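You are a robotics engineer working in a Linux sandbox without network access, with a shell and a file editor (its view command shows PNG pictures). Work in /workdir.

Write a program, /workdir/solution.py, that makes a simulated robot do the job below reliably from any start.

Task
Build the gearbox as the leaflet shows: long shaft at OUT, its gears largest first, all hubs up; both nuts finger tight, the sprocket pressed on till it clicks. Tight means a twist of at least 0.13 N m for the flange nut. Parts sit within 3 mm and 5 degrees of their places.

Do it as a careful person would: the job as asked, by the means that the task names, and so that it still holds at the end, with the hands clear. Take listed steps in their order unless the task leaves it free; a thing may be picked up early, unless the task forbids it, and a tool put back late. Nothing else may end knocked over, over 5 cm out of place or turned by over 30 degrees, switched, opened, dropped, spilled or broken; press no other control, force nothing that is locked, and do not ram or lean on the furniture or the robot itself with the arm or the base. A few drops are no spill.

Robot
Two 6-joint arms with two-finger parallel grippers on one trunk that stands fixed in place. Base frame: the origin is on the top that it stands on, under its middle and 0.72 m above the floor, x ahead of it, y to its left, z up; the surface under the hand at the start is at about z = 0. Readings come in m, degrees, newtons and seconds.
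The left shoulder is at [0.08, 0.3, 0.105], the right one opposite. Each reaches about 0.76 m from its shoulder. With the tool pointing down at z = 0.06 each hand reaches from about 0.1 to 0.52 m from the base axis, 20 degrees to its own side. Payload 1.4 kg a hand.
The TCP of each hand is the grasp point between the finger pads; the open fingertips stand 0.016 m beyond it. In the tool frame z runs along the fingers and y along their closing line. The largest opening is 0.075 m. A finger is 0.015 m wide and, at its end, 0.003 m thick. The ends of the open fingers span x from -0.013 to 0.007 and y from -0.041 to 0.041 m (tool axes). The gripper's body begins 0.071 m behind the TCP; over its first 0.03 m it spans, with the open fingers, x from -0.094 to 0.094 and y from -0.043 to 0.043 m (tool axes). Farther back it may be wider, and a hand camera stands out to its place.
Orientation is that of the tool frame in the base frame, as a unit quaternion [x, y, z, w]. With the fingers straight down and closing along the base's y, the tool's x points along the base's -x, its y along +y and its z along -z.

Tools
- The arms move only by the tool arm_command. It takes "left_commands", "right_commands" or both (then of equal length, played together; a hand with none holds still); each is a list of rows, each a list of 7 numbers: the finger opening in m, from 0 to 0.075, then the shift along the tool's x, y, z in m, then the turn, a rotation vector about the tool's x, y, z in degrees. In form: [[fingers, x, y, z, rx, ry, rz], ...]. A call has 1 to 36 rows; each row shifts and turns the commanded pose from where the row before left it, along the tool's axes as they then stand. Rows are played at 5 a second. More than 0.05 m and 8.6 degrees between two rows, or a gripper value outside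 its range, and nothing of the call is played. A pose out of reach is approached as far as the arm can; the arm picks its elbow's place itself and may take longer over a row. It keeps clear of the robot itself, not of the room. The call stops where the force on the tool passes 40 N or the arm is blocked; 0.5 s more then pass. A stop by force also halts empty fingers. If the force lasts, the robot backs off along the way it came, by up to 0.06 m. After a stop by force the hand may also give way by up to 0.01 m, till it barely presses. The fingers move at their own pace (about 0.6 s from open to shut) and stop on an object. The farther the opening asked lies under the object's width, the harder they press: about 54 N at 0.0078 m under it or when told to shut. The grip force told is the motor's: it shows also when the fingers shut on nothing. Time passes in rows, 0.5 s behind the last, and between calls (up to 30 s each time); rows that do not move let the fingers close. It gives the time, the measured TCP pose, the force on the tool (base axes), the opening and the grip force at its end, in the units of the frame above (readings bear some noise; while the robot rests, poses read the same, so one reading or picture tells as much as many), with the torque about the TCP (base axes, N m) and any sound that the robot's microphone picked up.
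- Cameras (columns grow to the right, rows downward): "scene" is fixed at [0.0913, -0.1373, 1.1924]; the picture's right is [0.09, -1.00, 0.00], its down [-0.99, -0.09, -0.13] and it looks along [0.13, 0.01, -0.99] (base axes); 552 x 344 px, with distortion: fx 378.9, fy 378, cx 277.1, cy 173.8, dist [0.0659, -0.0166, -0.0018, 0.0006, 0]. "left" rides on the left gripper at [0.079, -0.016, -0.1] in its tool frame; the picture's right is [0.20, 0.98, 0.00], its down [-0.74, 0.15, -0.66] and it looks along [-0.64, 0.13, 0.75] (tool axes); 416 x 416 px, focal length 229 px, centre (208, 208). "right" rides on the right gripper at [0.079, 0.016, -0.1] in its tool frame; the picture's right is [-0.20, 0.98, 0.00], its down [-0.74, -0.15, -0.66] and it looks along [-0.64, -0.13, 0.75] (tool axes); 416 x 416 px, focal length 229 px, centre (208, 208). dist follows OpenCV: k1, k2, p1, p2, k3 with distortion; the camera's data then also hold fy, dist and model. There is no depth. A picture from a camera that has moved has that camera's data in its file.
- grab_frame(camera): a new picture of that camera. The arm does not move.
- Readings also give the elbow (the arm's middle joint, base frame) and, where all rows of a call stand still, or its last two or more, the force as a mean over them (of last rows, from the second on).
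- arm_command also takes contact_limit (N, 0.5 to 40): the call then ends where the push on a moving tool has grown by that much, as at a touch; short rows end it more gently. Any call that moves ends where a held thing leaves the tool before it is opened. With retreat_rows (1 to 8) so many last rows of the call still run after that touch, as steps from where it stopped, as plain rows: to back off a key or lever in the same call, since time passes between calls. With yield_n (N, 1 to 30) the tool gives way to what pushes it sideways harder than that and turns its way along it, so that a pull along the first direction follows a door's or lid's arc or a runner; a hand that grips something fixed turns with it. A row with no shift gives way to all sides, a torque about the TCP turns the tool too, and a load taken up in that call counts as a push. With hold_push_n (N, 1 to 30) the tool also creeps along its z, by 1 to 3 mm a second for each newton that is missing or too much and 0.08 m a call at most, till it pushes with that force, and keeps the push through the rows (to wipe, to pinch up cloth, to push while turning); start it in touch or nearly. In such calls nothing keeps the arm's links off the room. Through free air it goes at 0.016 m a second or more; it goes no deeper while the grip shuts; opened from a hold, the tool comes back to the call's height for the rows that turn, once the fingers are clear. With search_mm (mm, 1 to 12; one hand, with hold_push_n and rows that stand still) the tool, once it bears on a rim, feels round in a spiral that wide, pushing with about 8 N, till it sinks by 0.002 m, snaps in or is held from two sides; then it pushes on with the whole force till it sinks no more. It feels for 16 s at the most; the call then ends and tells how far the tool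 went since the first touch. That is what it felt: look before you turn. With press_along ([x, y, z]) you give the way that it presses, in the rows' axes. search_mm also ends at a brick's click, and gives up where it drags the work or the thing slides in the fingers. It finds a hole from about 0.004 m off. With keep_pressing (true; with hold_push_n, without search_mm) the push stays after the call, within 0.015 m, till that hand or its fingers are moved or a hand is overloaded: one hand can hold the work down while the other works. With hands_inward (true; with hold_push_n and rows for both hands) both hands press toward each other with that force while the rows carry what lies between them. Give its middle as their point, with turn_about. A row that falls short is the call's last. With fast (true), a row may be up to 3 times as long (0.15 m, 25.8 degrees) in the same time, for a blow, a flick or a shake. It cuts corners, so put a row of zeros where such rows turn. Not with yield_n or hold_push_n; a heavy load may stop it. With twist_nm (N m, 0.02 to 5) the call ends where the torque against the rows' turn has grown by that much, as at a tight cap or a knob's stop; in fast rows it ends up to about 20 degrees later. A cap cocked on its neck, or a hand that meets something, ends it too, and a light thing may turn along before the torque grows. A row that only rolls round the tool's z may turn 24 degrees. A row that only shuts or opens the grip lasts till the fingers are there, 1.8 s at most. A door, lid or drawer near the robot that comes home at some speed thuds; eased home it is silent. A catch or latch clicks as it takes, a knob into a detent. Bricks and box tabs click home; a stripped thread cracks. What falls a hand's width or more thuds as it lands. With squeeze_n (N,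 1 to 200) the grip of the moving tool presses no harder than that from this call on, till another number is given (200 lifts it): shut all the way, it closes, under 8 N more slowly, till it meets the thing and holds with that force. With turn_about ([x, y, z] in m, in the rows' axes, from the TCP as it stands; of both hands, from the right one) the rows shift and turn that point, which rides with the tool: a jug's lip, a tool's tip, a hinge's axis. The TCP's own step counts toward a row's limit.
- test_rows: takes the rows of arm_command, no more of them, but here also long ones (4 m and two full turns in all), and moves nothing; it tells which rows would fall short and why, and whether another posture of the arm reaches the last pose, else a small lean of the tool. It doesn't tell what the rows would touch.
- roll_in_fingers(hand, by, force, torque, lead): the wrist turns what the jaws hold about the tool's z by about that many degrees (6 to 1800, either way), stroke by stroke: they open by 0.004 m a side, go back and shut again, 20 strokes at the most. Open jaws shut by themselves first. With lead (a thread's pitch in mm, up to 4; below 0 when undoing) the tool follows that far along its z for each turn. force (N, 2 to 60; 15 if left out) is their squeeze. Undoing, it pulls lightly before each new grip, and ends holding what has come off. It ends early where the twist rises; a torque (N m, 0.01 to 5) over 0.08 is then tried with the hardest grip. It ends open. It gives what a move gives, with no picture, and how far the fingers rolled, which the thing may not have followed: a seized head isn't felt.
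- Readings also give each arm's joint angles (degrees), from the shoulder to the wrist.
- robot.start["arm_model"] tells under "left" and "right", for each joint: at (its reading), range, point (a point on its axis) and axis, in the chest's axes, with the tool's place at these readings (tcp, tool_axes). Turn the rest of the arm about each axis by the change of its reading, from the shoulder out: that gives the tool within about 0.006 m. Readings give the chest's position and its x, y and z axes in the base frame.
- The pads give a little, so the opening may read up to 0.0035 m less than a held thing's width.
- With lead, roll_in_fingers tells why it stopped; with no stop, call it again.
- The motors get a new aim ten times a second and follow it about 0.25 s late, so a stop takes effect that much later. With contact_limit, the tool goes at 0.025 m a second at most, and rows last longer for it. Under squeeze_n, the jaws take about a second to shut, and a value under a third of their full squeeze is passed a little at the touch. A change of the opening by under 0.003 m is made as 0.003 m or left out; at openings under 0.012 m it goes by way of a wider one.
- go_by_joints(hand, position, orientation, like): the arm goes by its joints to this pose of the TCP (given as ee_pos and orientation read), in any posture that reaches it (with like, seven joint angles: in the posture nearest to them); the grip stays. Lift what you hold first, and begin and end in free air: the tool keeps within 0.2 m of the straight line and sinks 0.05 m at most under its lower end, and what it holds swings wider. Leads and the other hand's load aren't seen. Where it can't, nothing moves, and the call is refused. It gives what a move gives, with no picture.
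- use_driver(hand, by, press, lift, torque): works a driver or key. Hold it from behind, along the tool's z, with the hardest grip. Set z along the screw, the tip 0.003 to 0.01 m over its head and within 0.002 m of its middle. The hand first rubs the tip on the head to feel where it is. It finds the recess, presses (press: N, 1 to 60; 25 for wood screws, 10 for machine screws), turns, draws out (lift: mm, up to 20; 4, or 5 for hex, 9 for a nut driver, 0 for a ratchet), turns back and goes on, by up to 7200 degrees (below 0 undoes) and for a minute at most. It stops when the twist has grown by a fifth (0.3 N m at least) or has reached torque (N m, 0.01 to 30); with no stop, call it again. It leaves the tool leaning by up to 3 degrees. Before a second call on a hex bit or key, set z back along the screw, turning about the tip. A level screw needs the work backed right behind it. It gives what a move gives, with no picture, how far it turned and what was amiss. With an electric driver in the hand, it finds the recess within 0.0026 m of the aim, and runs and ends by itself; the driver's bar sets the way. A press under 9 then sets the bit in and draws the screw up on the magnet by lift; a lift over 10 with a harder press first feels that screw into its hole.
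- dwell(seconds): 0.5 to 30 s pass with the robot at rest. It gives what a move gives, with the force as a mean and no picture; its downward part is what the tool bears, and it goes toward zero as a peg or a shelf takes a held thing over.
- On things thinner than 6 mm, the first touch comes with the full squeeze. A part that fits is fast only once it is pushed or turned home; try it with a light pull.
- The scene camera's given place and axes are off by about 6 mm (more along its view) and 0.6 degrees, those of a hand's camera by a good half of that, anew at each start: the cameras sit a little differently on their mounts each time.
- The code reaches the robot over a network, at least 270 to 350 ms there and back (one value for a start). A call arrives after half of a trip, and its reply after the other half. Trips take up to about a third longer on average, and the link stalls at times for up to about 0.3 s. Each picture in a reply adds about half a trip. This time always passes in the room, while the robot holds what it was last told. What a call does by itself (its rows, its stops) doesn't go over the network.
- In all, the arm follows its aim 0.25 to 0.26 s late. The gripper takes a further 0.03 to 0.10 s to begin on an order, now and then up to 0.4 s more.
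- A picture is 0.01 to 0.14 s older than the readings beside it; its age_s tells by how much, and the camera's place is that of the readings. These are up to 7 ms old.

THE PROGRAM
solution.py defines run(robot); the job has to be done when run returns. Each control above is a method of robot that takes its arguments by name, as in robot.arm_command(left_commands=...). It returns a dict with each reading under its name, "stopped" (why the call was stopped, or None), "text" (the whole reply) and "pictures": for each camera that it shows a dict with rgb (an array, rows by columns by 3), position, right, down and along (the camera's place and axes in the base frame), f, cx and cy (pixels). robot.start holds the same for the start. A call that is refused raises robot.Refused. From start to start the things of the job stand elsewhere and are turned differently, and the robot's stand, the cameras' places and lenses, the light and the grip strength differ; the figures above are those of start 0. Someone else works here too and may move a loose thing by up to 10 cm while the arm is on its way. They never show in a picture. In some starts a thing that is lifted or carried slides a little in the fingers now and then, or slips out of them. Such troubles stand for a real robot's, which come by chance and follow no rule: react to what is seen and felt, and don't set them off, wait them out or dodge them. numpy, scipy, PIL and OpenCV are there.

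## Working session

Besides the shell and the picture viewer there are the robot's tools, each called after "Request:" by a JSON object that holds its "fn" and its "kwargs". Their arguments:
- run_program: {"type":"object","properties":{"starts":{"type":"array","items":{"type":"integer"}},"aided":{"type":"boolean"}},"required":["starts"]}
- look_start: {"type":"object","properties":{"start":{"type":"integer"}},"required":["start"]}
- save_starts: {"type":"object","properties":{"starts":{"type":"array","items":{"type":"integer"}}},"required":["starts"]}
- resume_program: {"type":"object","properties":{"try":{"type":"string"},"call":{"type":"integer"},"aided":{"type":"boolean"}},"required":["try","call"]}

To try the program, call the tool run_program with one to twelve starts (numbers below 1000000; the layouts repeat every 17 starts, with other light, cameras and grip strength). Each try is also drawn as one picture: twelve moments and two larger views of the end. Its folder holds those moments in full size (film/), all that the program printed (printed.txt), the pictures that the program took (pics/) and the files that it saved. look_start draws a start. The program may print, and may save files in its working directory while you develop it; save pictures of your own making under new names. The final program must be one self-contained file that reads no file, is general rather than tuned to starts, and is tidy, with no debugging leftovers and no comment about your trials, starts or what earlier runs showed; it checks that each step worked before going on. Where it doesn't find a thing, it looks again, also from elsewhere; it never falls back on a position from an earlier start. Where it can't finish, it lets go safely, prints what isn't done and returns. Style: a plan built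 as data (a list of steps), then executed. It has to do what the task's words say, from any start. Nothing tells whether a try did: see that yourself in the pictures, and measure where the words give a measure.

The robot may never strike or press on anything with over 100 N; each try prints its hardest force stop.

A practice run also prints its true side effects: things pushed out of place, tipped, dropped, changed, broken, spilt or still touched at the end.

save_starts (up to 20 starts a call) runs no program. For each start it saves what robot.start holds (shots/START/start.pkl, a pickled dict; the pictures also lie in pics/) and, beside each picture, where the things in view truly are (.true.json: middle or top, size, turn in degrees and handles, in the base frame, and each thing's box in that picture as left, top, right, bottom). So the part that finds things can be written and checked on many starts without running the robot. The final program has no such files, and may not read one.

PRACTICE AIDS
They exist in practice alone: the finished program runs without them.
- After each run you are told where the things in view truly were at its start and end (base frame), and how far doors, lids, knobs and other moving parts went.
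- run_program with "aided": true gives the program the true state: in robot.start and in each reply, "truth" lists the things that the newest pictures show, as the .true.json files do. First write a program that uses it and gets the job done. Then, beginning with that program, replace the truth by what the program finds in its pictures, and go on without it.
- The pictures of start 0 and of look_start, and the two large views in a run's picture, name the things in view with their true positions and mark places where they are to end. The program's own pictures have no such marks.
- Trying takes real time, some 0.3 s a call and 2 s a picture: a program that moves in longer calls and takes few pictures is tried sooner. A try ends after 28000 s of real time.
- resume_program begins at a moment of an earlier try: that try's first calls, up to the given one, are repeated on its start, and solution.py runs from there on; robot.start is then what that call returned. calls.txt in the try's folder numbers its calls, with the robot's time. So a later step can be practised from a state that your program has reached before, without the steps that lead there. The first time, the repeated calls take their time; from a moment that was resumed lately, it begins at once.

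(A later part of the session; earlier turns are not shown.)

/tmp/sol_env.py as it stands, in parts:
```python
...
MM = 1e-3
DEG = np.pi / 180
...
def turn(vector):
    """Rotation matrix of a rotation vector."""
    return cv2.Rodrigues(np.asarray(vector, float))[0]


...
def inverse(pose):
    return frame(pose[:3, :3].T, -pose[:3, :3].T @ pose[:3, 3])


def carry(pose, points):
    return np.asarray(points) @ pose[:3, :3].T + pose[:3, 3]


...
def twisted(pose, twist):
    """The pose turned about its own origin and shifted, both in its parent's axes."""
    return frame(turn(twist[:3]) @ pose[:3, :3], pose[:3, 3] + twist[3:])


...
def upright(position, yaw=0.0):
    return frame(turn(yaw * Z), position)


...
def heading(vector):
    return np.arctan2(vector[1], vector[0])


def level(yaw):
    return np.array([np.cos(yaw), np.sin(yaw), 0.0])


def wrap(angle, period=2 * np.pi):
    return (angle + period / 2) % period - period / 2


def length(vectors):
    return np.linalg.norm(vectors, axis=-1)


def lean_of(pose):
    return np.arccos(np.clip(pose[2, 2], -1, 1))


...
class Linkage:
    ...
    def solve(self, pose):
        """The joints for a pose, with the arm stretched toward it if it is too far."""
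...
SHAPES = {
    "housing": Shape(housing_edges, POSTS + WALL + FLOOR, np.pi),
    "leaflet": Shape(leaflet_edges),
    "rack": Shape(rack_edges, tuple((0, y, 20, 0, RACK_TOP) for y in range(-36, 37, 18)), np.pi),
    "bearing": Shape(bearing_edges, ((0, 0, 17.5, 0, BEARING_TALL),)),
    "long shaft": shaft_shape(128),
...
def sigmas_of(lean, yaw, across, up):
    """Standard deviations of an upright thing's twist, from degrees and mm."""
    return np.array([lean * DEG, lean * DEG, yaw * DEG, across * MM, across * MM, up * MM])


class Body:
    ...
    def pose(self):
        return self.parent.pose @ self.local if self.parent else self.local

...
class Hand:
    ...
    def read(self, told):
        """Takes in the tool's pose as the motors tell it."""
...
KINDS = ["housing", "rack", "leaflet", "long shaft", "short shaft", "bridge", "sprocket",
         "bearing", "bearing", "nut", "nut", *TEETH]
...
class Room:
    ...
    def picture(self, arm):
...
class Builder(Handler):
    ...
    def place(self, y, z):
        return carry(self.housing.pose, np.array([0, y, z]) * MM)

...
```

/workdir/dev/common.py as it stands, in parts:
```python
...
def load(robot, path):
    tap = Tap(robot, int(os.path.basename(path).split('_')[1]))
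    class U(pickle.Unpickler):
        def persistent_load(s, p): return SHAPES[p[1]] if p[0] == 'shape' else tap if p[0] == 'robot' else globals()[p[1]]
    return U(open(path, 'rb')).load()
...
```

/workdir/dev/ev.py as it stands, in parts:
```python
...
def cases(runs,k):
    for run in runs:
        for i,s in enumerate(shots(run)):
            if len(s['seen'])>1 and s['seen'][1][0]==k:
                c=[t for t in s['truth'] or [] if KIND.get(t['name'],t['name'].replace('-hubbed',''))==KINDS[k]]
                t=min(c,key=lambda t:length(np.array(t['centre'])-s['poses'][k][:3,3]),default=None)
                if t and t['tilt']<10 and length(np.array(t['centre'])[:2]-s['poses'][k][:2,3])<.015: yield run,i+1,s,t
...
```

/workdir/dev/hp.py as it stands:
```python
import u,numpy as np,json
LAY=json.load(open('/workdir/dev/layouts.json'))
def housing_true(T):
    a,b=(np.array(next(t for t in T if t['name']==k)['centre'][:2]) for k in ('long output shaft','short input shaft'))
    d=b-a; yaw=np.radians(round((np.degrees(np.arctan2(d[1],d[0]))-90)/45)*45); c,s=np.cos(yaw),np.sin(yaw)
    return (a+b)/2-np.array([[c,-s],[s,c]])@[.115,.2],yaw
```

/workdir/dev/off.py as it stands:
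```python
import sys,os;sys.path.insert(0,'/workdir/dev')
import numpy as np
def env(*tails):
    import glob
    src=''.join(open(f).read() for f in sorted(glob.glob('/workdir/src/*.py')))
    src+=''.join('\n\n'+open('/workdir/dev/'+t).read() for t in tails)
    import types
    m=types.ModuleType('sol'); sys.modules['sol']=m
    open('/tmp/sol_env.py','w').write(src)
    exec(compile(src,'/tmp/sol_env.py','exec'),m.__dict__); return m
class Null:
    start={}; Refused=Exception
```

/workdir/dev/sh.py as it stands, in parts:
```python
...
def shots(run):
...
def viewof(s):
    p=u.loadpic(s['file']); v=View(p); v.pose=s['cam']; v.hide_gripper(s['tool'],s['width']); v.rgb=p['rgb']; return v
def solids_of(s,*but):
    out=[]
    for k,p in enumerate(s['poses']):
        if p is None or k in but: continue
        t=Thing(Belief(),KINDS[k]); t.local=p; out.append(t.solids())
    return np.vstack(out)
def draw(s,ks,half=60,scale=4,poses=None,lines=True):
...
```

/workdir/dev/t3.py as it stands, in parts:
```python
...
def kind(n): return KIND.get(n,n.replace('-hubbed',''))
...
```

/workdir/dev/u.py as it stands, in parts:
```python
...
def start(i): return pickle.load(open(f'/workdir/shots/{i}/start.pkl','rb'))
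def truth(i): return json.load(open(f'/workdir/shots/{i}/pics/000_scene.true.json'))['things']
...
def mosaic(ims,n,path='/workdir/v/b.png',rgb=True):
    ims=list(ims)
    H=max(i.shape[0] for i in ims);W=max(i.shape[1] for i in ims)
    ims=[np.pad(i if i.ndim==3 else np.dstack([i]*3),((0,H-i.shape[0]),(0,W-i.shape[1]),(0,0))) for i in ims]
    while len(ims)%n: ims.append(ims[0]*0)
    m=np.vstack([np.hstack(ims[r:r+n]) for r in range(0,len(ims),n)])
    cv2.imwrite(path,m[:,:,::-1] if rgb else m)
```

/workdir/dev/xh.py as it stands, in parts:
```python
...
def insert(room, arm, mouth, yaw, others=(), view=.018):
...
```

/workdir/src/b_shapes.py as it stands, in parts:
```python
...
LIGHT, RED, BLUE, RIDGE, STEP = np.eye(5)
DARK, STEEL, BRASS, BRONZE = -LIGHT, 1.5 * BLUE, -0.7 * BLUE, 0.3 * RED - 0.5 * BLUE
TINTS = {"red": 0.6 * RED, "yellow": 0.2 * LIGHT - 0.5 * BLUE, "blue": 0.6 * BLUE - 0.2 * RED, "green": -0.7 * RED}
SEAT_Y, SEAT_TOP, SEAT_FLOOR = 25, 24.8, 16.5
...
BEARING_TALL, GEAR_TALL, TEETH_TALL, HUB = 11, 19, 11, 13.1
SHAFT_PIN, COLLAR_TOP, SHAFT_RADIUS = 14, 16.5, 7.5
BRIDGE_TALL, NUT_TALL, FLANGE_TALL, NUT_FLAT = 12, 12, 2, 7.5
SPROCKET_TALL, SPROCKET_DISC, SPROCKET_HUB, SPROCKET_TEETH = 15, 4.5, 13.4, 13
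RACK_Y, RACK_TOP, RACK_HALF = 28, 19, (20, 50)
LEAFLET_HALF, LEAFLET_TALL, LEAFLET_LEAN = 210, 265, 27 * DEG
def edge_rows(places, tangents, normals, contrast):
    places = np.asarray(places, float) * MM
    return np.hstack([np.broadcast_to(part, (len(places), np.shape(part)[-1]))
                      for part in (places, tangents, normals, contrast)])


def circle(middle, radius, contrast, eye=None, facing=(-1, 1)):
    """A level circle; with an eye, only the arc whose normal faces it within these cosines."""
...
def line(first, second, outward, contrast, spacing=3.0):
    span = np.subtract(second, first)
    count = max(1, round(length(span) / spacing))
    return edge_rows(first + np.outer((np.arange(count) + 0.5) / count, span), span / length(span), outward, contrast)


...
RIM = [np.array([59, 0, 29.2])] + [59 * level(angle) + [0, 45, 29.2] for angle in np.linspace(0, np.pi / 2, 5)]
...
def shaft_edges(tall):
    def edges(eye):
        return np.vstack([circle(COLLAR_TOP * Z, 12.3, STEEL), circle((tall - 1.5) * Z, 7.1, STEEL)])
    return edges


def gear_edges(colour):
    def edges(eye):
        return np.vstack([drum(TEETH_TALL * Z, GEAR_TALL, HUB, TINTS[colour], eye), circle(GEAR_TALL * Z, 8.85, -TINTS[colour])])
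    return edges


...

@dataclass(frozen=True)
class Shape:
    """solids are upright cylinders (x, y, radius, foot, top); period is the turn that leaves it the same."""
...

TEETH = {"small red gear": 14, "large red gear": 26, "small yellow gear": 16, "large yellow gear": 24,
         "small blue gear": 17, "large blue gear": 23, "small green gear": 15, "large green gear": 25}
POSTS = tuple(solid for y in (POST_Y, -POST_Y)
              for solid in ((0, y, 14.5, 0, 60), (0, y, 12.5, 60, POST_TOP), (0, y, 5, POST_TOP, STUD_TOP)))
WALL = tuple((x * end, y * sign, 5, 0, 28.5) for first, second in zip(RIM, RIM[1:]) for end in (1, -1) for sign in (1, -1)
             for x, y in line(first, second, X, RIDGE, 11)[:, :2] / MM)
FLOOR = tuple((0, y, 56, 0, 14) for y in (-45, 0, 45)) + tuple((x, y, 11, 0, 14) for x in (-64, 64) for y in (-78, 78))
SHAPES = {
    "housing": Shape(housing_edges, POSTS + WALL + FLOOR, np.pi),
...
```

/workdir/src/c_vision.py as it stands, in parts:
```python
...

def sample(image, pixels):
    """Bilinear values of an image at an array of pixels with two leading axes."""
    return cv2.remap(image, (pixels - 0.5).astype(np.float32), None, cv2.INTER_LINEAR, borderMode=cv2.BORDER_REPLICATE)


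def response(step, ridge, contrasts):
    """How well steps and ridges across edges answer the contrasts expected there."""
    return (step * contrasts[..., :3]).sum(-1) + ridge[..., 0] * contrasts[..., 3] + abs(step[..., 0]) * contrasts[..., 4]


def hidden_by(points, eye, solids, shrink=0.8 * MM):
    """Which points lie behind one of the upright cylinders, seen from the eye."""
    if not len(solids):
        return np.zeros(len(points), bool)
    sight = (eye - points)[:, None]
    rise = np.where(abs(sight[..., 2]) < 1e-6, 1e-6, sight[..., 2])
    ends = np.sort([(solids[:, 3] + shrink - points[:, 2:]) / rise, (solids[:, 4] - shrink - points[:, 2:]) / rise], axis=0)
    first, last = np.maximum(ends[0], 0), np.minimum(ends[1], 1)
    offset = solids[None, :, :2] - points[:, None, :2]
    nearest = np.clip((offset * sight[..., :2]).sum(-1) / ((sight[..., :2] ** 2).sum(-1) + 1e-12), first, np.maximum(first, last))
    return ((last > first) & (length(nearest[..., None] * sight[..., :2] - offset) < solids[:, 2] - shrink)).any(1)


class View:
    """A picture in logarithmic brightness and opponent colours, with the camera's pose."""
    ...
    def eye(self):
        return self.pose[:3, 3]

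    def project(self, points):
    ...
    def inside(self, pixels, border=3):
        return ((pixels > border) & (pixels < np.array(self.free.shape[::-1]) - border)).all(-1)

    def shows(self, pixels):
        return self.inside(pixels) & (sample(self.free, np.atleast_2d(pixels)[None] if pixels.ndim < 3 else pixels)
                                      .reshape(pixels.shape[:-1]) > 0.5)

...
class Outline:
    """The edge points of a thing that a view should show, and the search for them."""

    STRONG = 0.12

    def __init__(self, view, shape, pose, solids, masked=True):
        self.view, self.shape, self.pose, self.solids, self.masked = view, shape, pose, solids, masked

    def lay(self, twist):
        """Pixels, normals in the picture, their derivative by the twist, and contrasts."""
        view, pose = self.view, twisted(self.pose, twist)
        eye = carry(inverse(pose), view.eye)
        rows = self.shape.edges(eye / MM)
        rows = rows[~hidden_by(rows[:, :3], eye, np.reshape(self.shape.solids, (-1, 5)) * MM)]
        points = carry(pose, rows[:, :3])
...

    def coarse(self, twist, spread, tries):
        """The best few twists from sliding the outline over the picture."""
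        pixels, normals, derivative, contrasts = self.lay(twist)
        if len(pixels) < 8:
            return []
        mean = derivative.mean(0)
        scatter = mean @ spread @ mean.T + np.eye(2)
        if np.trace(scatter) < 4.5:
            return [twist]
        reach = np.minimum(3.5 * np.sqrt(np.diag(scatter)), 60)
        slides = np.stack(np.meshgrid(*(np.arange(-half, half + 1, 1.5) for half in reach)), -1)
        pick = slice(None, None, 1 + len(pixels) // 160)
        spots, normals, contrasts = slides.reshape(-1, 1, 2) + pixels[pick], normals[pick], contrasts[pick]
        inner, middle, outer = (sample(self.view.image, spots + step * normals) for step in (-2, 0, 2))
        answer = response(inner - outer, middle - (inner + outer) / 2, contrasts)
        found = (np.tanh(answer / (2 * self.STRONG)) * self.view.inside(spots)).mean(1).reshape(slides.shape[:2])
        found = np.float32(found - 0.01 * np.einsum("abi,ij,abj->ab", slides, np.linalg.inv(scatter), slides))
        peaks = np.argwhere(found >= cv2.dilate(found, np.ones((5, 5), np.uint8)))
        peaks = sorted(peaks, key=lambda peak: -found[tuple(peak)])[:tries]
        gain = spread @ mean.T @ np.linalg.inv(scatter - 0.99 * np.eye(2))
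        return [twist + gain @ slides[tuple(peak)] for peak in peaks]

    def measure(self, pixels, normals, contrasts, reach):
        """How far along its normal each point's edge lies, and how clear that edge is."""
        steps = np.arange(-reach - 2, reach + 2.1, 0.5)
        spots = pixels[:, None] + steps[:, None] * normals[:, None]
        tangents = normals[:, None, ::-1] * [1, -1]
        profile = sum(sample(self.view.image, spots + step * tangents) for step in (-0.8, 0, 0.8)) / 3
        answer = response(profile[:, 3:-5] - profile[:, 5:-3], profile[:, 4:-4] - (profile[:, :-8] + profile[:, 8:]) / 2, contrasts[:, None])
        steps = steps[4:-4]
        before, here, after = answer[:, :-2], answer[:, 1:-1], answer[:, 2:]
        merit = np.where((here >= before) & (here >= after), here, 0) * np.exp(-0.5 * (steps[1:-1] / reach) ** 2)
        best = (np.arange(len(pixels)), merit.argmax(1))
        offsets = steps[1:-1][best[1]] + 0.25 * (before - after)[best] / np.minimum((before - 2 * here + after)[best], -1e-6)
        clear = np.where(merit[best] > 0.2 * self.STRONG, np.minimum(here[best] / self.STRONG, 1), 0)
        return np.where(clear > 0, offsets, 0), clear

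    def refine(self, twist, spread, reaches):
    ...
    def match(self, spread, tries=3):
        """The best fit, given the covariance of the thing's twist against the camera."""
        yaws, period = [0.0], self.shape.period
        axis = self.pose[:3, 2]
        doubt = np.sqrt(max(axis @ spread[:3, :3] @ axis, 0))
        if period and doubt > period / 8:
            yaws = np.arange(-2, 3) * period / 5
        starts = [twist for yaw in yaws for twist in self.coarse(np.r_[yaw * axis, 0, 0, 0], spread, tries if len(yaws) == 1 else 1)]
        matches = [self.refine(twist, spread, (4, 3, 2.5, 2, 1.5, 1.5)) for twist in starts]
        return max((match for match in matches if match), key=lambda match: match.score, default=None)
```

View /workdir/v/b.png

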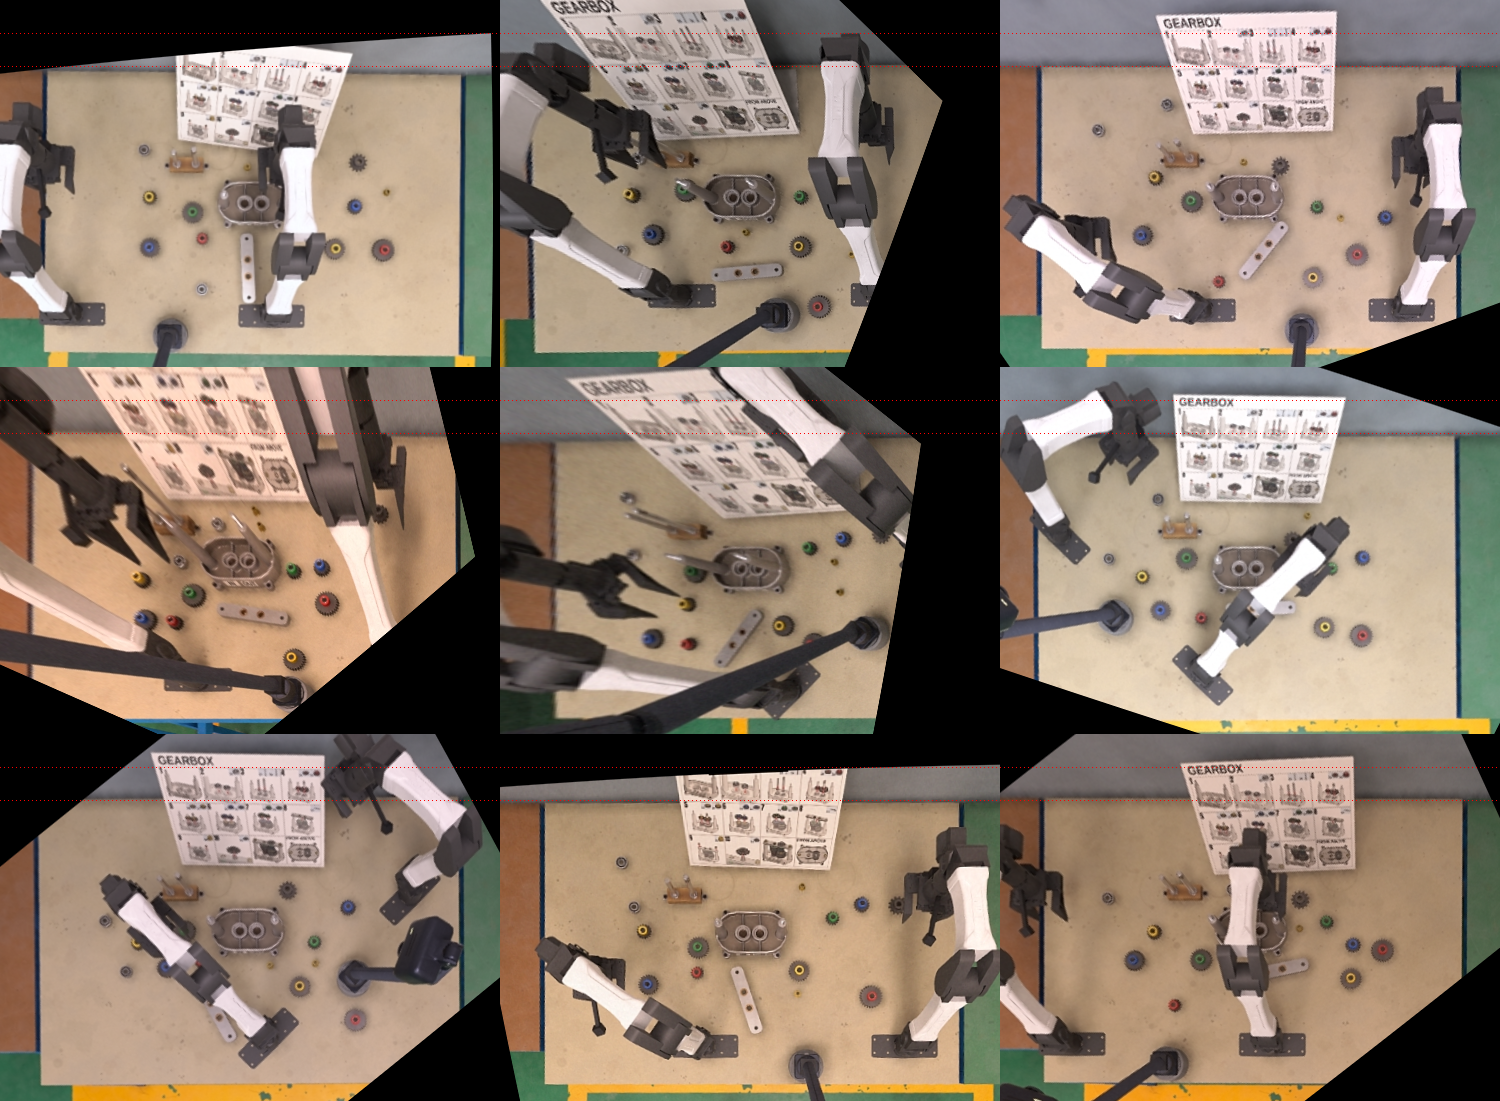

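```bash
cd /workdir; python - <<'E'
p='src/c_vision.py'; s=open(p).read()
a=s.index('    def coarse('); b=s.index('    def measure(')
s=s[:a]+'''    def leeway(self, derivative, spread):
        """The covariance of the outline's slide in the picture, and the likeliest twist for a slide."""
        mean = derivative.mean(0)
        scatter = mean @ spread @ mean.T
        return scatter + np.eye(2), spread @ mean.T @ np.linalg.inv(scatter + 0.01 * np.eye(2))

    def coarse(self, twist, spread, tries):
        """The best few twists from sliding the outline over the picture."""
        pixels, normals, derivative, contrasts = self.lay(twist)
        if len(pixels) < 8:
            return []
        scatter, gain = self.leeway(derivative, spread)
        if np.trace(scatter) < 4.5:
            return [twist]
        reach = np.minimum(3.5 * np.sqrt(np.diag(scatter)), 60)
        slides = np.stack(np.meshgrid(*(np.arange(-half, half + 1, 1.5) for half in reach)), -1)
        pick = slice(None, None, 1 + len(pixels) // 160)
        spots, normals, contrasts = slides.reshape(-1, 1, 2) + pixels[pick], normals[pick], contrasts[pick]
        inner, middle, outer = (sample(self.view.image, spots + step * normals) for step in (-2, 0, 2))
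        answer = response(inner - outer, middle - (inner + outer) / 2, contrasts)
        found = (np.tanh(answer / (2 * STRONG)) * self.view.inside(spots)).mean(1).reshape(slides.shape[:2])
        found = found - 0.01 * np.einsum("abi,ij,abj->ab", slides, np.linalg.inv(scatter), slides)
        return [twist + gain @ slides[peak] for peak in peaks_of(found, 5, tries)]

'''+s[b:]
s=s.replace("self.STRONG","STRONG").replace('''    STRONG = 0.12

''','').replace('''def sample(''','''STRONG = 0.12


def sample(''')
s=s.replace('''def hidden_by(''','''def peaks_of(scores, apart, count):
    """The indices of the highest local maxima."""
    scores = np.float32(scores)
    peaks = np.argwhere((scores >= cv2.dilate(scores, np.ones((apart, apart), np.uint8))) & (scores != 0))
    return [tuple(peak) for peak in peaks[np.argsort(-scores[tuple(peaks.T)])[:count]]]


def hidden_by(''')
s=s.replace('''        matches = [self.refine(twist, spread, (4, 3, 2.5, 2, 1.5, 1.5)) for twist in starts]
        return max((match for match in matches if match), key=lambda match: match.score, default=None)
''','''        best = self.best_of(starts, spread, (4, 3, 2.5, 2, 1.5, 1.5))
        if best and 14 <= best.count < 120 and best.share < 0.85:
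            scatter, gain = self.leeway(self.lay(best.twist)[2], spread)
            nudges = [2.5 * level(angle)[:2] for angle in np.arange(6) * 60 * DEG]
            starts = [best.twist + gain @ nudge for nudge in nudges if nudge @ np.linalg.solve(scatter - 0.99 * np.eye(2), nudge) < 16]
            best = self.best_of(starts, spread, (2, 1.5, 1.5, 1.5), best)
        return best

    def best_of(self, starts, spread, reaches, *known):
        matches = [*known, *(self.refine(twist, spread, reaches) for twist in starts)]
        return max((match for match in matches if match), key=lambda match: match.score, default=None)
''')
open(p,'w').write(s)
E
cat > /tmp/r.py <<'E'
import sys;sys.path.insert(0,'/workdir/dev')
from ev import *
rng=np.random.default_rng(0); k=9
for run,i,s,t in cases(['015_start4','015_start11','015_start25','016_start11','016_start1'],k):
    if not s['held']: continue
    v=viewof(s); out=[]; sh=SHAPES['nut']
    for rep in range(8):
        p=upright(s['poses'][k][:3,3]+rng.normal(0,.0012,3),t['yaw']*DEG)
        m=Outline(v,sh,p,solids_of(s,k)).match(np.diag(sigmas_of(2,2,1.3,1.4)**2))
        q=twisted(p,m.twist); out.append(np.r_[lean_of(q)/DEG,(q[2,3]-t['foot_top_z'][0])/MM,m.share])
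    out=np.array(out); print(run[4:],i,'true tilt',t['tilt'],'lean',out[:,0].round(0),'dz %.1f sd %.1f'%(out[:,1].mean(),out[:,1].std()),'share %.2f %.2f'%(out[:,2].min(),out[:,2].max()))
E
python /tmp/r.py
```

```text
start4 42 true tilt 1 lean [2. 3. 3. 3. 3. 3. 3. 3.] dz 1.1 sd 0.5 share 0.55 0.60
start4 43 true tilt 1 lean [2. 2. 2. 2. 2. 2. 2. 1.] dz 0.1 sd 0.4 share 0.67 0.71
start4 44 true tilt 1 lean [2. 2. 2. 3. 3. 2. 2. 2.] dz -0.4 sd 0.5 share 0.72 0.75
start4 45 true tilt 0 lean [2. 2. 1. 2. 1. 2. 1. 2.] dz 0.0 sd 0.4 share 0.76 0.81
start4 46 true tilt 0 lean [2. 3. 2. 3. 3. 2. 2. 2.] dz -0.1 sd 0.4 share 0.59 0.65
start11 40 true tilt 0 lean [1. 2. 2. 2. 1. 1. 2. 1.] dz -3.1 sd 0.5 share 0.68 0.73
start11 45 true tilt 0 lean [1. 1. 1. 1. 1. 1. 1. 1.] dz -1.1 sd 0.5 share 0.85 0.87
start11 46 true tilt 1 lean [1. 1. 1. 1. 0. 1. 1. 0.] dz 0.4 sd 0.4 share 0.83 0.87
start11 47 true tilt 0 lean [0. 0. 1. 0. 0. 1. 1. 0.] dz 0.4 sd 0.6 share 0.87 0.90
start11 48 true tilt 0 lean [1. 1. 0. 0. 1. 0. 1. 1.] dz 0.0 sd 0.7 share 0.77 0.80
start11 49 true tilt 0 lean [1. 1. 2. 1. 1. 1. 2. 1.] dz 0.9 sd 0.7 share 0.81 0.85
start25 41 true tilt 1 lean [1. 2. 5. 2. 1. 1. 1. 2.] dz -0.8 sd 0.8 share 0.78 0.82
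start25 42 true tilt 0 lean [0. 0. 0. 1. 1. 0. 1. 1.] dz -1.5 sd 0.3 share 0.88 0.89
start25 43 true tilt 0 lean [1. 0. 0. 1. 0. 0. 1. 0.] dz -0.6 sd 0.2 share 0.89 0.90
start25 44 true tilt 0 lean [1. 1. 0. 0. 0. 1. 0. 0.] dz -0.8 sd 0.5 share 0.88 0.90
start25 45 true tilt 0 lean [0. 1. 1. 1. 1. 0. 0. 1.] dz -1.5 sd 0.4 share 0.88 0.90
start25 46 true tilt 0 lean [1. 1. 1. 1. 1. 1. 2. 1.] dz -0.7 sd 0.5 share 0.79 0.81
start11 98 true tilt 1 lean [2. 0. 1. 2. 2. 2. 4. 2.] dz -0.1 sd 1.1 share 0.61 0.69
start11 101 true tilt 0 lean [0. 1. 1. 0. 0. 1. 0. 1.] dz -2.2 sd 0.2 share 0.79 0.81
start11 102 true tilt 8 lean [1. 1. 1. 0. 1. 1. 1. 1.] dz -1.9 sd 0.8 share 0.68 0.73
start11 103 true tilt 8 lean [1. 0. 0. 1. 1. 1. 1. 1.] dz -1.0 sd 0.6 share 0.71 0.76
start11 104 true tilt 8 lean [0. 0. 0. 1. 1. 0. 1. 0.] dz -2.0 sd 1.0 share 0.74 0.76
start11 105 true tilt 8 lean [0. 0. 0. 0. 0. 0. 0. 0.] dz -1.6 sd 0.5 share 0.75 0.77
start11 106 true tilt 8 lean [1. 0. 0. 0. 0. 1. 0. 1.] dz -2.2 sd 1.0 share 0.74 0.77
start11 107 true tilt 8 lean [0. 1. 0. 0. 0. 0. 0. 1.] dz -1.8 sd 0.3 share 0.79 0.81
start11 108 true tilt 8 lean [1. 0. 1. 0. 0. 1. 1. 0.] dz -1.9 sd 0.4 share 0.78 0.79
start11 109 true tilt 8 lean [1. 1. 1. 0. 0. 0. 0. 1.] dz -1.5 sd 0.4 share 0.78 0.80
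start1 92 true tilt 1 lean [0. 1. 1. 1. 0. 2. 0. 0.] dz -0.3 sd 0.7 share 0.63 0.68
start1 95 true tilt 0 lean [0. 1. 1. 1. 1. 1. 1. 1.] dz -3.2 sd 0.4 share 0.85 0.86
start1 96 true tilt 8 lean [2. 2. 2. 2. 2. 1. 2. 1.] dz -1.1 sd 0.4 share 0.79 0.84
```

```bash
cd /workdir; python - <<'E'
p='src/b_shapes.py'; s=open(p).read()
a=s.index('@dataclass(frozen=True)\nclass Shape')
s=s[:a]+'''def ring(height, radius, contrast, gap, y=0.0):
    """Marks round a level circle. Marks are edge points whose normal is as long as the edge is blunt."""
    normals = np.array([level(angle) for angle in np.arange(16) * np.pi / 8])
    return edge_rows([0, y, height] + radius * normals, np.cross(Z, normals), normals * gap * MM, contrast)


def stripe(first, second, outward, contrast, gap, spacing):
    return line(np.array(first), np.array(second), np.array(outward) * gap * MM, contrast, spacing)


def housing_marks():
    rows = []
    for sign in (1, -1):
        rows += [ring(SEAT_TOP, 20.5, 2 * RIDGE, 7, sign * SEAT_Y)]
        for end in (1, -1):
            corners = [corner * [end, sign, 1] for corner in RIM]
            for first, second in zip(corners, corners[1:]):
                outward = np.cross(second - first, Z) / length(second - first) * end * sign
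                rows += [stripe(first, second, outward, RIDGE, 5, 15), stripe(first, second, outward, DARK, 14, 15)]
    return np.vstack(rows)


def leaflet_marks():
    foot, rise = LEAFLET_HALF * Y, LEAFLET_TALL * (Z + np.tan(LEAFLET_LEAN) * X)
    return np.vstack([stripe(first, second, outward, LIGHT + STEEL / 2, 5, spacing) for first, second, outward, spacing in
                      ((-foot, foot, -X, 15), (foot, foot + rise, Y, 25), (-foot, rise - foot, -Y, 25))])


def rack_marks():
    rows = [ring(RACK_FOOT + COLLAR_TOP, 12, STEEL - RED, 2.5, sign * RACK_Y) for sign in (1, -1)]
    for sign in (1, -1):
        x, y = RACK_HALF[0] * sign, RACK_HALF[1] * sign
        rows += [stripe([x, -y, 12], [x, y, 12], sign * X, WOOD, 7, 7), stripe([-x, y, 12], [x, y, 12], sign * Y, WOOD, 7, 7)]
    return np.vstack(rows)


def bridge_marks():
    rows = [ring(BRIDGE_TALL, 11.1, BRONZE, 2, sign * SEAT_Y) for sign in (1, -1)]
    return np.vstack(rows + [stripe([x, -85, BRIDGE_TALL], [x, 85, BRIDGE_TALL], np.sign(x) * X, STEEL, 3, 9) for x in (19, -19)])


@dataclass(frozen=True)
class Shape:
    """solids are upright cylinders (x, y, radius, foot, top); period is the turn that leaves it the same."""
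    edges: Callable
    solids: tuple = ()
    period: float = 0.0
    marks: np.ndarray = None

    @property
    def tall(self):
        return max(solid[4] for solid in self.solids) * MM


def shaft_shape(tall):
    return Shape(shaft_edges(tall), ((0, 0, SHAFT_RADIUS, 0, tall - 1.5), (0, 0, 12, SHAFT_PIN, COLLAR_TOP)))


def gear_shape(colour, teeth):
    marks = [ring(GEAR_TALL, HUB, TINTS[colour], 2), ring(GEAR_TALL, 8.85, -TINTS[colour], 2), ring(8, 1.25 * teeth + 1, STEEL + DARK / 2, 4)]
    return Shape(gear_edges(colour), ((0, 0, 1.25 * (teeth + 2), 0, TEETH_TALL), (0, 0, HUB, TEETH_TALL, GEAR_TALL)), 0.0, np.vstack(marks))


'''+s[s.index('TEETH = {"small red'):s.index('SHAPES = {')]+'''BEARING_MARKS = np.vstack([ring(BEARING_TALL, 12.75, -RIDGE, 3), ring(8, 18, STEEL, 3)])
NUT_MARKS = np.vstack([ring(5, 9.5, 0.7 * BRASS, 3), ring(NUT_TALL, 5, DARK, 2)])
SPROCKET_MARKS = np.vstack([ring(3, 25, DARK / 2, 4), ring(3, 25, STEEL, 4), ring(SPROCKET_TALL, 7.4, DARK, 2)])
SHAPES = {
    "housing": Shape(housing_edges, POSTS + WALL + FLOOR, np.pi, housing_marks()),
    "leaflet": Shape(leaflet_edges, (), 2 * np.pi, leaflet_marks()),
    "rack": Shape(rack_edges, tuple((0, y, 20, 0, RACK_TOP) for y in range(-36, 37, 18)), np.pi, rack_marks()),
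    "bearing": Shape(bearing_edges, ((0, 0, 17.5, 0, BEARING_TALL),), 0.0, BEARING_MARKS),
    "long shaft": shaft_shape(128),
    "short shaft": shaft_shape(106),
    "bridge": Shape(bridge_edges, tuple((0, y, 19, 0, BRIDGE_TALL) for y in range(-85, 86, 17)), np.pi, bridge_marks()),
    "nut": Shape(nut_edges, ((0, 0, 10.5, 0, FLANGE_TALL), (0, 0, NUT_FLAT, FLANGE_TALL, NUT_TALL)), 60 * DEG, NUT_MARKS),
    "sprocket": Shape(sprocket_edges, ((0, 0, 27, 0.5, SPROCKET_DISC), (0, 0, SPROCKET_HUB, SPROCKET_DISC, SPROCKET_TALL)),
                      2 * np.pi / SPROCKET_TEETH, SPROCKET_MARKS),
    **{name: gear_shape(name.split()[1], teeth) for name, teeth in TEETH.items()},
}
'''
s=s.replace("RACK_Y, RACK_TOP, RACK_HALF = 28, 19, (20, 50)","RACK_Y, RACK_FOOT, RACK_TOP, RACK_HALF = 28, 6, 19, (20, 50)")
s=s.replace("DARK, STEEL, BRASS, BRONZE = -LIGHT, 1.5 * BLUE, -0.7 * BLUE, 0.3 * RED - 0.5 * BLUE","DARK, STEEL, BRASS = -LIGHT, 1.5 * BLUE, -0.7 * BLUE\nBRONZE, WOOD = 0.3 * RED - 0.5 * BLUE, RED - 0.5 * BLUE")
open(p,'w').write(s)
open('src/c_vision.py','a').write('''

class Overhead:
    """A view laid out on level planes, on which the marks of a shape vote for its place."""

    def __init__(self, view, middle, half, cell):
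        self.view, self.cell, self.planes, self.answers = view, cell, {}, {}
        steps = np.arange(-half, half, cell)
        self.grid = np.stack(np.meshgrid(middle[0] + steps, middle[1] + steps, [0.0]), -1)[:, :, 0]

    def slid(self, plane, shift):
        """At each cell, the plane's value that far from it."""
        matrix = np.c_[np.eye(2), -shift[:2] / self.cell]
        return cv2.warpAffine(plane, matrix, plane.shape[1::-1])

    def answer(self, height, normal, contrast):
        """How well each cell answers one kind of mark."""
        step, gap = round(heading(normal) / (np.pi / 8)) % 16, round(length(normal), 4)
        key = (round(height, 3), step, gap, contrast.tobytes())
        if key[0] not in self.planes:
            pixels = self.view.project(self.grid + height * Z)
            self.planes[key[0]] = sample(self.view.image, pixels), np.float32(self.view.shows(pixels))
        if key not in self.answers:
            plane, shown = self.planes[key[0]]
            inner, outer = (self.slid(plane, sign * gap * level(step * np.pi / 8)) for sign in (-1, 1))
            self.answers[key] = shown * np.tanh(response(inner - outer, plane - (inner + outer) / 2, np.float32(contrast)) / (2 * STRONG))
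        return self.answers[key]

    def votes(self, marks, yaw):
        size, axes = len(self.grid), turn(yaw * Z)
        total = np.zeros((size, size), np.float32)
        for mark in marks:
            column, row = np.round(axes @ mark[:3] / self.cell).astype(int)[:2]
            source, sink = (tuple(slice(max(sign * step, 0), max(size + min(sign * step, 0), 0)) for step in (row, column)) for sign in (1, -1))
            total[sink] += self.answer(mark[2], axes @ mark[6:9], mark[9:])[source]
        return total / len(marks)

    def candidates(self, shape, count):
        """The best places for a shape, as scores with poses."""
        yaws = np.arange(0, shape.period, 3 * DEG) if shape.period >= np.pi else [0.0]
        best, turned = np.zeros((2, len(self.grid), len(self.grid)), np.float32)
        for yaw in yaws:
            votes = self.votes(shape.marks, yaw)
            best, turned = np.maximum(votes, best), np.where(votes > best, yaw, turned)
        return [(float(best[peak]), upright(self.grid[peak], turned[peak])) for peak in peaks_of(best, 9, count)]
''')
E
cat > dev/evh.py <<'E'
"""housing + leaflet from the scene pictures"""
from sh import *
from hp import *
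import time
np.set_printoptions(precision=2, suppress=True, linewidth=170)
for i in range(17):
    st=u.start(i); v=View(st['pictures']['scene']); t0=time.time()
    c=Overhead(v,[.35,0],.55,.004).candidates(SHAPES['housing'],3); h,yaw=housing_true(LAY[str(i)]); t1=time.time()
    l=Overhead(v,[*h],.5,.004).candidates(SHAPES['leaflet'],2)
    H=upright([*h,0],yaw); lt=[t for t in u.truth(i) if t['name']=='leaflet']
    print(i,np.array([s for s,p in c]),(c[0][1][:2,3]-h)*1e3,round(wrap(heading(c[0][1][:3,0])-yaw,np.pi)/DEG),'| leaflet',np.array([s for s,p in l]),carry(inverse(H),l[0][1][:3,3])*1e3,round(wrap(heading(l[0][1][:3,0])-yaw)/DEG),
      lt and (carry(inverse(l[0][1]),lt[0]['centre'])*1e3,round(wrap(heading(l[0][1][:3,0])-lt[0]['yaw']*DEG-np.pi/2)/DEG)),'%.1f %.1f'%(t1-t0,time.time()-t1))
E
cd dev; python evh.py
```

```text
0 [0.56 0.36 0.36] [-15.  -6.] -3 | leaflet [0.78 0.77] [-288.  492.    0.] -90 (array([485., 551., 133.]), -83) 0.9 1.1
1 [0.36 0.35 0.34] [-511.  646.] -15 | leaflet [0.8  0.78] [ 188. -104.    0.] 3 [] 0.8 1.1
2 [0.54 0.37 0.34] [-3.  6.] 0 | leaflet [0.77 0.77] [284. 496.   0.] -90 [] 0.7 1.1
3 [0.58 0.41 0.38] [-1. 16.] 3 | leaflet [0.85 0.78] [188.  60.   0.] 3 (array([ 90.3 , -15.75, 133.  ]), 0) 0.7 1.1
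4 [0.55 0.33 0.32] [-3. -2.] 3 | leaflet [0.92 0.78] [172. -72.   0.] 6 [] 0.8 1.1
5 [0.53 0.33 0.33] [5. 6.] -3 | leaflet [0.91 0.76] [196.  -8.   0.] -3 [] 0.8 1.3
6 [0.51 0.42 0.31] [1. 6.] 0 | leaflet [0.9  0.81] [204. -36.   0.] 0 [] 0.9 1.1
7 [0.57 0.36 0.34] [-11.   2.] 0 | leaflet [0.8  0.79] [-496. -288.    0.] 0 [] 0.7 1.1
8 [0.58 0.38 0.37] [-3. 10.] 3 | leaflet [0.81 0.78] [492. 288.   0.] -180 [] 0.7 1.1
9 [0.51 0.35 0.35] [-20.26  -6.9 ] 3 | leaflet [0.81 0.76] [-557.2  -149.91    0.  ] 45 [] 1.0 1.3
10 [0.6  0.45 0.36] [-3. -2.] 0 | leaflet [0.89 0.77] [200. -28.   0.] -3 [] 0.7 1.1
11 [0.6  0.36 0.34] [-9. -8.] 0 | leaflet [0.87 0.84] [-288.  496.    0.] -90 [] 0.7 1.1
12 [0.64 0.37 0.36] [-1.  4.] 0 | leaflet [0.91 0.85] [-288.  492.    0.] -90 (array([472., 578., 133.]), -87) 0.7 1.1
13 [0.49 0.33 0.33] [-14.1    3.24] 0 | leaflet [0.95 0.84] [195.16  -2.83   0.  ] 0 (array([103.33, -11.07, 133.  ]), 1) 0.7 1.3
14 [0.58 0.39 0.37] [6.24 1.1 ] 0 | leaflet [0.91 0.8 ] [203.65 -11.31   0.  ] 0 [] 0.7 1.1
15 [0.61 0.47 0.35] [-1.  8.] 0 | leaflet [0.85 0.79] [192.   0.   0.] 0 [] 0.7 1.1
16 [0.46 0.35 0.33] [ 1. -2.] 0 | leaflet [0.8  0.78] [200. -12.   0.] 0 [] 0.7 1.1
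```

```bash
cd /workdir; sed -i 's/return cv2.warpAffine(plane, matrix, plane.shape\[1::-1\])/return cv2.warpAffine(plane, matrix, plane.shape[1::-1], borderMode=cv2.BORDER_REPLICATE)/' src/c_vision.py; cd dev; python evh.py | cut -d'|' -f2 | cut -c1-60 | paste - - ; cat > evd.py <<'E'
"""part detection on stored hand pictures"""
from ev import *
import time,collections
LOOSE=['rack','bridge','sprocket','bearing','nut',*TEETH]
def detect(v):
    axis=v.pose[:3,2]; mid=v.eye+np.r_[axis[:2],0]*min(v.eye[2]/max(-axis[2],.5),.3)*.8
    o=Overhead(v,mid,.28,.002)
    return sorted([(s,k,p) for k in LOOSE for s,p in o.candidates(SHAPES[k],4) if s>.25],key=lambda c:-c[0])
if __name__=='__main__':
    R=[]
    for run in sys.argv[2:]:
        S=shots(run)
        for i,s in enumerate(S):
            if 'cam' not in s or i%int(sys.argv[1]) or s['cam'][2,3]<.15: continue
            v=viewof(s); C=detect(v); sol=solids_of(s,*range(3,19))
            things=[(KINDS[k],p) for k,p in enumerate(s['poses']) if p is not None and KINDS[k] in LOOSE and p[2,3]<.004]
            hit=set()
            for sc,k,p in C:
                j=[j for j,(kk,q) in enumerate(things) if length((q-p)[:2,3])<.012]
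                near=things[j[0]][0] if j else None
                if near==k: hit.add(j[0])
                lf=carry(inverse(s['poses'][2]),p[:3,3]); 
                R.append(dict(run=run,i=i+1,k=k,sc=sc,near=near,p=p,dist=length(p[:3,3]-v.eye),elev=np.arctan2(v.eye[2],length((p[:3,3]-v.eye)[:2]))/DEG,leaf=lf[0]>-.02,hous=length(p[:3,3]-s['poses'][0][:3,3])<.13,err=j and length((things[j[0]][1]-p)[:2,3])))
            for j,(k,q) in enumerate(things):
                px=v.project(carry(q,np.array([[0,0,.01],[.03,0,0],[-.03,0,0],[0,.03,0],[0,-.03,0]])))
                if j not in hit and v.shows(px).all() and length(q[:3,3]-v.eye)<.4 and not hidden_by(carry(q,np.array([[0,0,.012]])),v.eye,solids_of(s,*[a for a,b in enumerate(s['poses']) if b is q]))[0]:
                    R.append(dict(run=run,i=i+1,k=k,sc=0,near=k,p=q,dist=length(q[:3,3]-v.eye),elev=np.arctan2(v.eye[2],length((q[:3,3]-v.eye)[:2]))/DEG,leaf=False,hous=False,err=0))
    pickle.dump(R,open('/tmp/R%s.pkl'%sys.argv[2],'wb'))
E
export OMP_NUM_THREADS=1 OPENBLAS_NUM_THREADS=1; time (python evd.py 4 016_start11 015_start4 015_start15 016_start14 & python evd.py 4 016_start1 015_start25 016_start8; wait); cat > evs.py <<'E'
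import pickle,glob,numpy as np
np.set_printoptions(precision=2,suppress=True,linewidth=170)
R=[r for f in glob.glob('/tmp/R0*.pkl') for r in pickle.load(open(f,'rb'))]
for k in sorted({r['k'] for r in R}):
    q=[r for r in R if r['k']==k and r['dist']<.4 and r['elev']>35]
    t=np.array([r['sc'] for r in q if r['near']==k]); f=sorted([(round(r['sc'],2),r['near'],r['run'][4:],r['i']) for r in q if r['near']!=k and not r['leaf'] and not r['hous']],key=lambda a:-a[0])
    print(k,len(t),'true pct',np.percentile(t,[5,15,50,90]),'false',f[:3],'free',[x[0] for x in f if not x[1]][:4])
E
python evs.py
```

```text
 leaflet [0.71 0.57] [156.   8.   0.] -6 (array([106.52,  10	 leaflet [0.8  0.63] [ 188. -104.    0.] 3 [] 0.8 1.1
 leaflet [0.73 0.55] [196. -12.   0.] -3 [] 0.7 1.1	 leaflet [0.85 0.55] [188.  60.   0.] 3 (array([ 90.3 , -15.
 leaflet [0.92 0.58] [172. -72.   0.] 6 [] 0.8 1.1	 leaflet [0.91 0.53] [196.  -8.   0.] -3 [] 0.7 1.0
 leaflet [0.9  0.65] [204. -36.   0.] 0 [] 0.7 1.0	 leaflet [0.7  0.64] [156. -20.   0.] -6 [] 0.7 1.0
 leaflet [0.74 0.54] [200.  24.   0.] 0 [] 0.7 1.0	 leaflet [0.65 0.64] [-299.81   22.63    0.  ] 21 [] 0.7 1.1
 leaflet [0.89 0.65] [200. -28.   0.] -3 [] 0.7 1.1	 leaflet [0.84 0.53] [160. -20.   0.] 3 [] 0.8 1.1
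 leaflet [0.85 0.57] [196.  28.   0.] -3 (array([ 94.29,  -3	 leaflet [0.95 0.53] [195.16  -2.83   0.  ] 0 (array([103.33
 leaflet [0.91 0.54] [203.65 -11.31   0.  ] 0 [] 0.7 1.1	 leaflet [0.85 0.71] [192.   0.   0.] 0 [] 0.7 1.1
 leaflet [0.8  0.54] [200. -12.   0.] 0 [] 0.7 1.2	
bearing 6 true pct [0.59 0.6  0.68 0.79] false [(0.6, 'small blue gear', 'start1', 53), (0.59, 'small blue gear', 'start15', 1), (0.59, 'small blue gear', 'start8', 5)] free [0.53, 0.49, 0.46, 0.46]
bridge 15 true pct [0.32 0.34 0.42 0.61] false [(0.44, None, 'start4', 33), (0.44, None, 'start15', 45), (0.44, None, 'start15', 45)] free [0.44, 0.44, 0.44, 0.43]
large blue gear 1 true pct [0.38 0.38 0.38 0.38] false [(0.75, 'small blue gear', 'start11', 65), (0.75, 'small blue gear', 'start15', 41), (0.73, 'small blue gear', 'start15', 1)] free [0.3, 0.3, 0.28, 0.27]
large green gear 12 true pct [0.32 0.42 0.66 0.89] false [(0.64, 'small green gear', 'start11', 1), (0.61, 'small blue gear', 'start11', 65), (0.6, 'small green gear', 'start11', 73)] free [0.29, 0.27, 0.26]
large red gear 1 true pct [0.6 0.6 0.6 0.6] false [(0.65, 'small red gear', 'start11', 33), (0.45, 'small red gear', 'start11', 1), (0.42, 'large yellow gear', 'start1', 53)] free [0.31, 0.31, 0.31, 0.26]
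large yellow gear 5 true pct [0.49 0.58 0.67 0.84] false [(0.7, 'small yellow gear', 'start11', 21), (0.57, 'small yellow gear', 'start1', 1), (0.52, 'small yellow gear', 'start15', 21)] free [0.31, 0.27, 0.26, 0.26]
nut 46 true pct [0.51 0.57 0.82 0.86] false [(0.8, None, 'start1', 129), (0.79, None, 'start1', 133), (0.77, None, 'start1', 113)] free [0.8, 0.79, 0.77, 0.77]
rack 34 true pct [0.16 0.32 0.37 0.62] false [(0.44, None, 'start25', 21), (0.42, None, 'start1', 49), (0.41, None, 'start1', 49)] free [0.44, 0.42, 0.41, 0.4]
small blue gear 12 true pct [0.35 0.6  0.81 0.88] false [(0.51, 'small green gear', 'start25', 29), (0.5, 'small green gear', 'start11', 5), (0.49, 'small green gear', 'start11', 73)] free [0.47, 0.39, 0.34, 0.33]
small green gear 21 true pct [0.48 0.66 0.75 0.86] false [(0.85, 'small blue gear', 'start11', 65), (0.67, 'small blue gear', 'start25', 1), (0.66, 'small blue gear', 'start15', 1)] free [0.45, 0.37, 0.32, 0.3]
small red gear 3 true pct [0.63 0.63 0.63 0.73] false [(0.47, 'large red gear', 'start25', 53), (0.42, None, 'start11', 37), (0.4, None, 'start25', 57)] free [0.42, 0.4, 0.39, 0.38]
small yellow gear 6 true pct [0.47 0.54 0.59 0.66] false [(0.56, 'small red gear', 'start11', 33), (0.53, 'large yellow gear', 'start1', 53), (0.51, 'small red gear', 'start4', 1)] free [0.4, 0.39, 0.38, 0.37]
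sprocket 12 true pct [0.35 0.46 0.69 0.75] false [(0.81, 'small blue gear', 'start25', 5), (0.8, 'small blue gear', 'start25', 57), (0.79, 'small blue gear', 'start8', 5)] free [0.42, 0.42, 0.41, 0.41]
real	2m16.664s
user	3m34.041s
sys	0m5.510s
```

```bash
cd /workdir/dev; cat > /tmp/r.py <<'E'
import sys;sys.path.insert(0,'/workdir/dev')
from ev import *
import collections
D=collections.defaultdict(list)
ang=np.arange(16)*np.pi/8; U=np.c_[np.cos(ang),np.sin(ang),0*ang]
def col(v,p,r,z,y=0):
    px=v.project(carry(p,(U*r+[0,y,z])*MM)); ok=v.shows(px)
    return np.median(sample(v.image,px[None])[0][ok],0) if ok.mean()>.8 else np.full(3,np.nan)
for run in ['012_start8','014_start1','016_start11','015_start4','015_start15','016_start14','016_start1','015_start25']:
  for i,s in enumerate(shots(run)):
    if 'cam' not in s or i%2: continue
    v=viewof(s)
    for k,r in s['seen']:
        p=s['poses'][k]; kind=KINDS[k]
        if not r or p[2,3]>.004 or k==0: continue
        R={'bearing':17.5,'nut':10,'sprocket':27,'bridge':40,'rack':60}.get(kind) or 1.25*TEETH[kind]+2.5
        tab=col(v,p,R*1.2+14,0)
        if 'gear' in kind: D[kind.split()[1]].append(col(v,p,11,19)-tab); D['body'].append(col(v,p,R-6,11)-tab) if 'large' in kind else 0
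        elif kind=='bearing': D[kind].append(col(v,p,9.3,11)-tab)
        elif kind=='nut': D[kind].append(col(v,p,7,6)-tab)
        elif kind=='sprocket': D[kind].append(col(v,p,11,15)-tab)
        elif kind=='bridge': D[kind].append(col(v,p,8,12,57)-tab); D['bush'].append(col(v,p,9.7,12,25)-tab)
        elif kind=='rack': D[kind].append(col(v,p,8,19)-tab)
        D['table'].append(tab)
for k,d in D.items():
    d=np.array(d); d=d[~np.isnan(d).any(1)]
    print('%-9s'%k,len(d),*[np.percentile(d[:,c],[3,50,97]) for c in range(3)])
E
python /tmp/r.py; python - <<'E'
import sys;sys.path.insert(0,'/workdir/dev')
from sh import *
u.mosaic([draw(shots(r)[i-1],[1],208,1) for r,i in (('016_start11',1),('016_start11',5),('016_start1',1),('016_start1',4),('015_start25',1),('015_start25',5),('016_start14',1),('015_start4',6))],4)
E
```

```text
Traceback (most recent call last):
  File "/tmp/r.py", line 10, in <module>
    for i,s in enumerate(shots(run)):
                         ~~~~~^^^^^
  File "/workdir/dev/sh.py", line 11, in shots
    assert len(fs)==len(S),(len(fs),len(S))
           ^^^^^^^^^^^^^^^
AssertionError: (69, 68)
```

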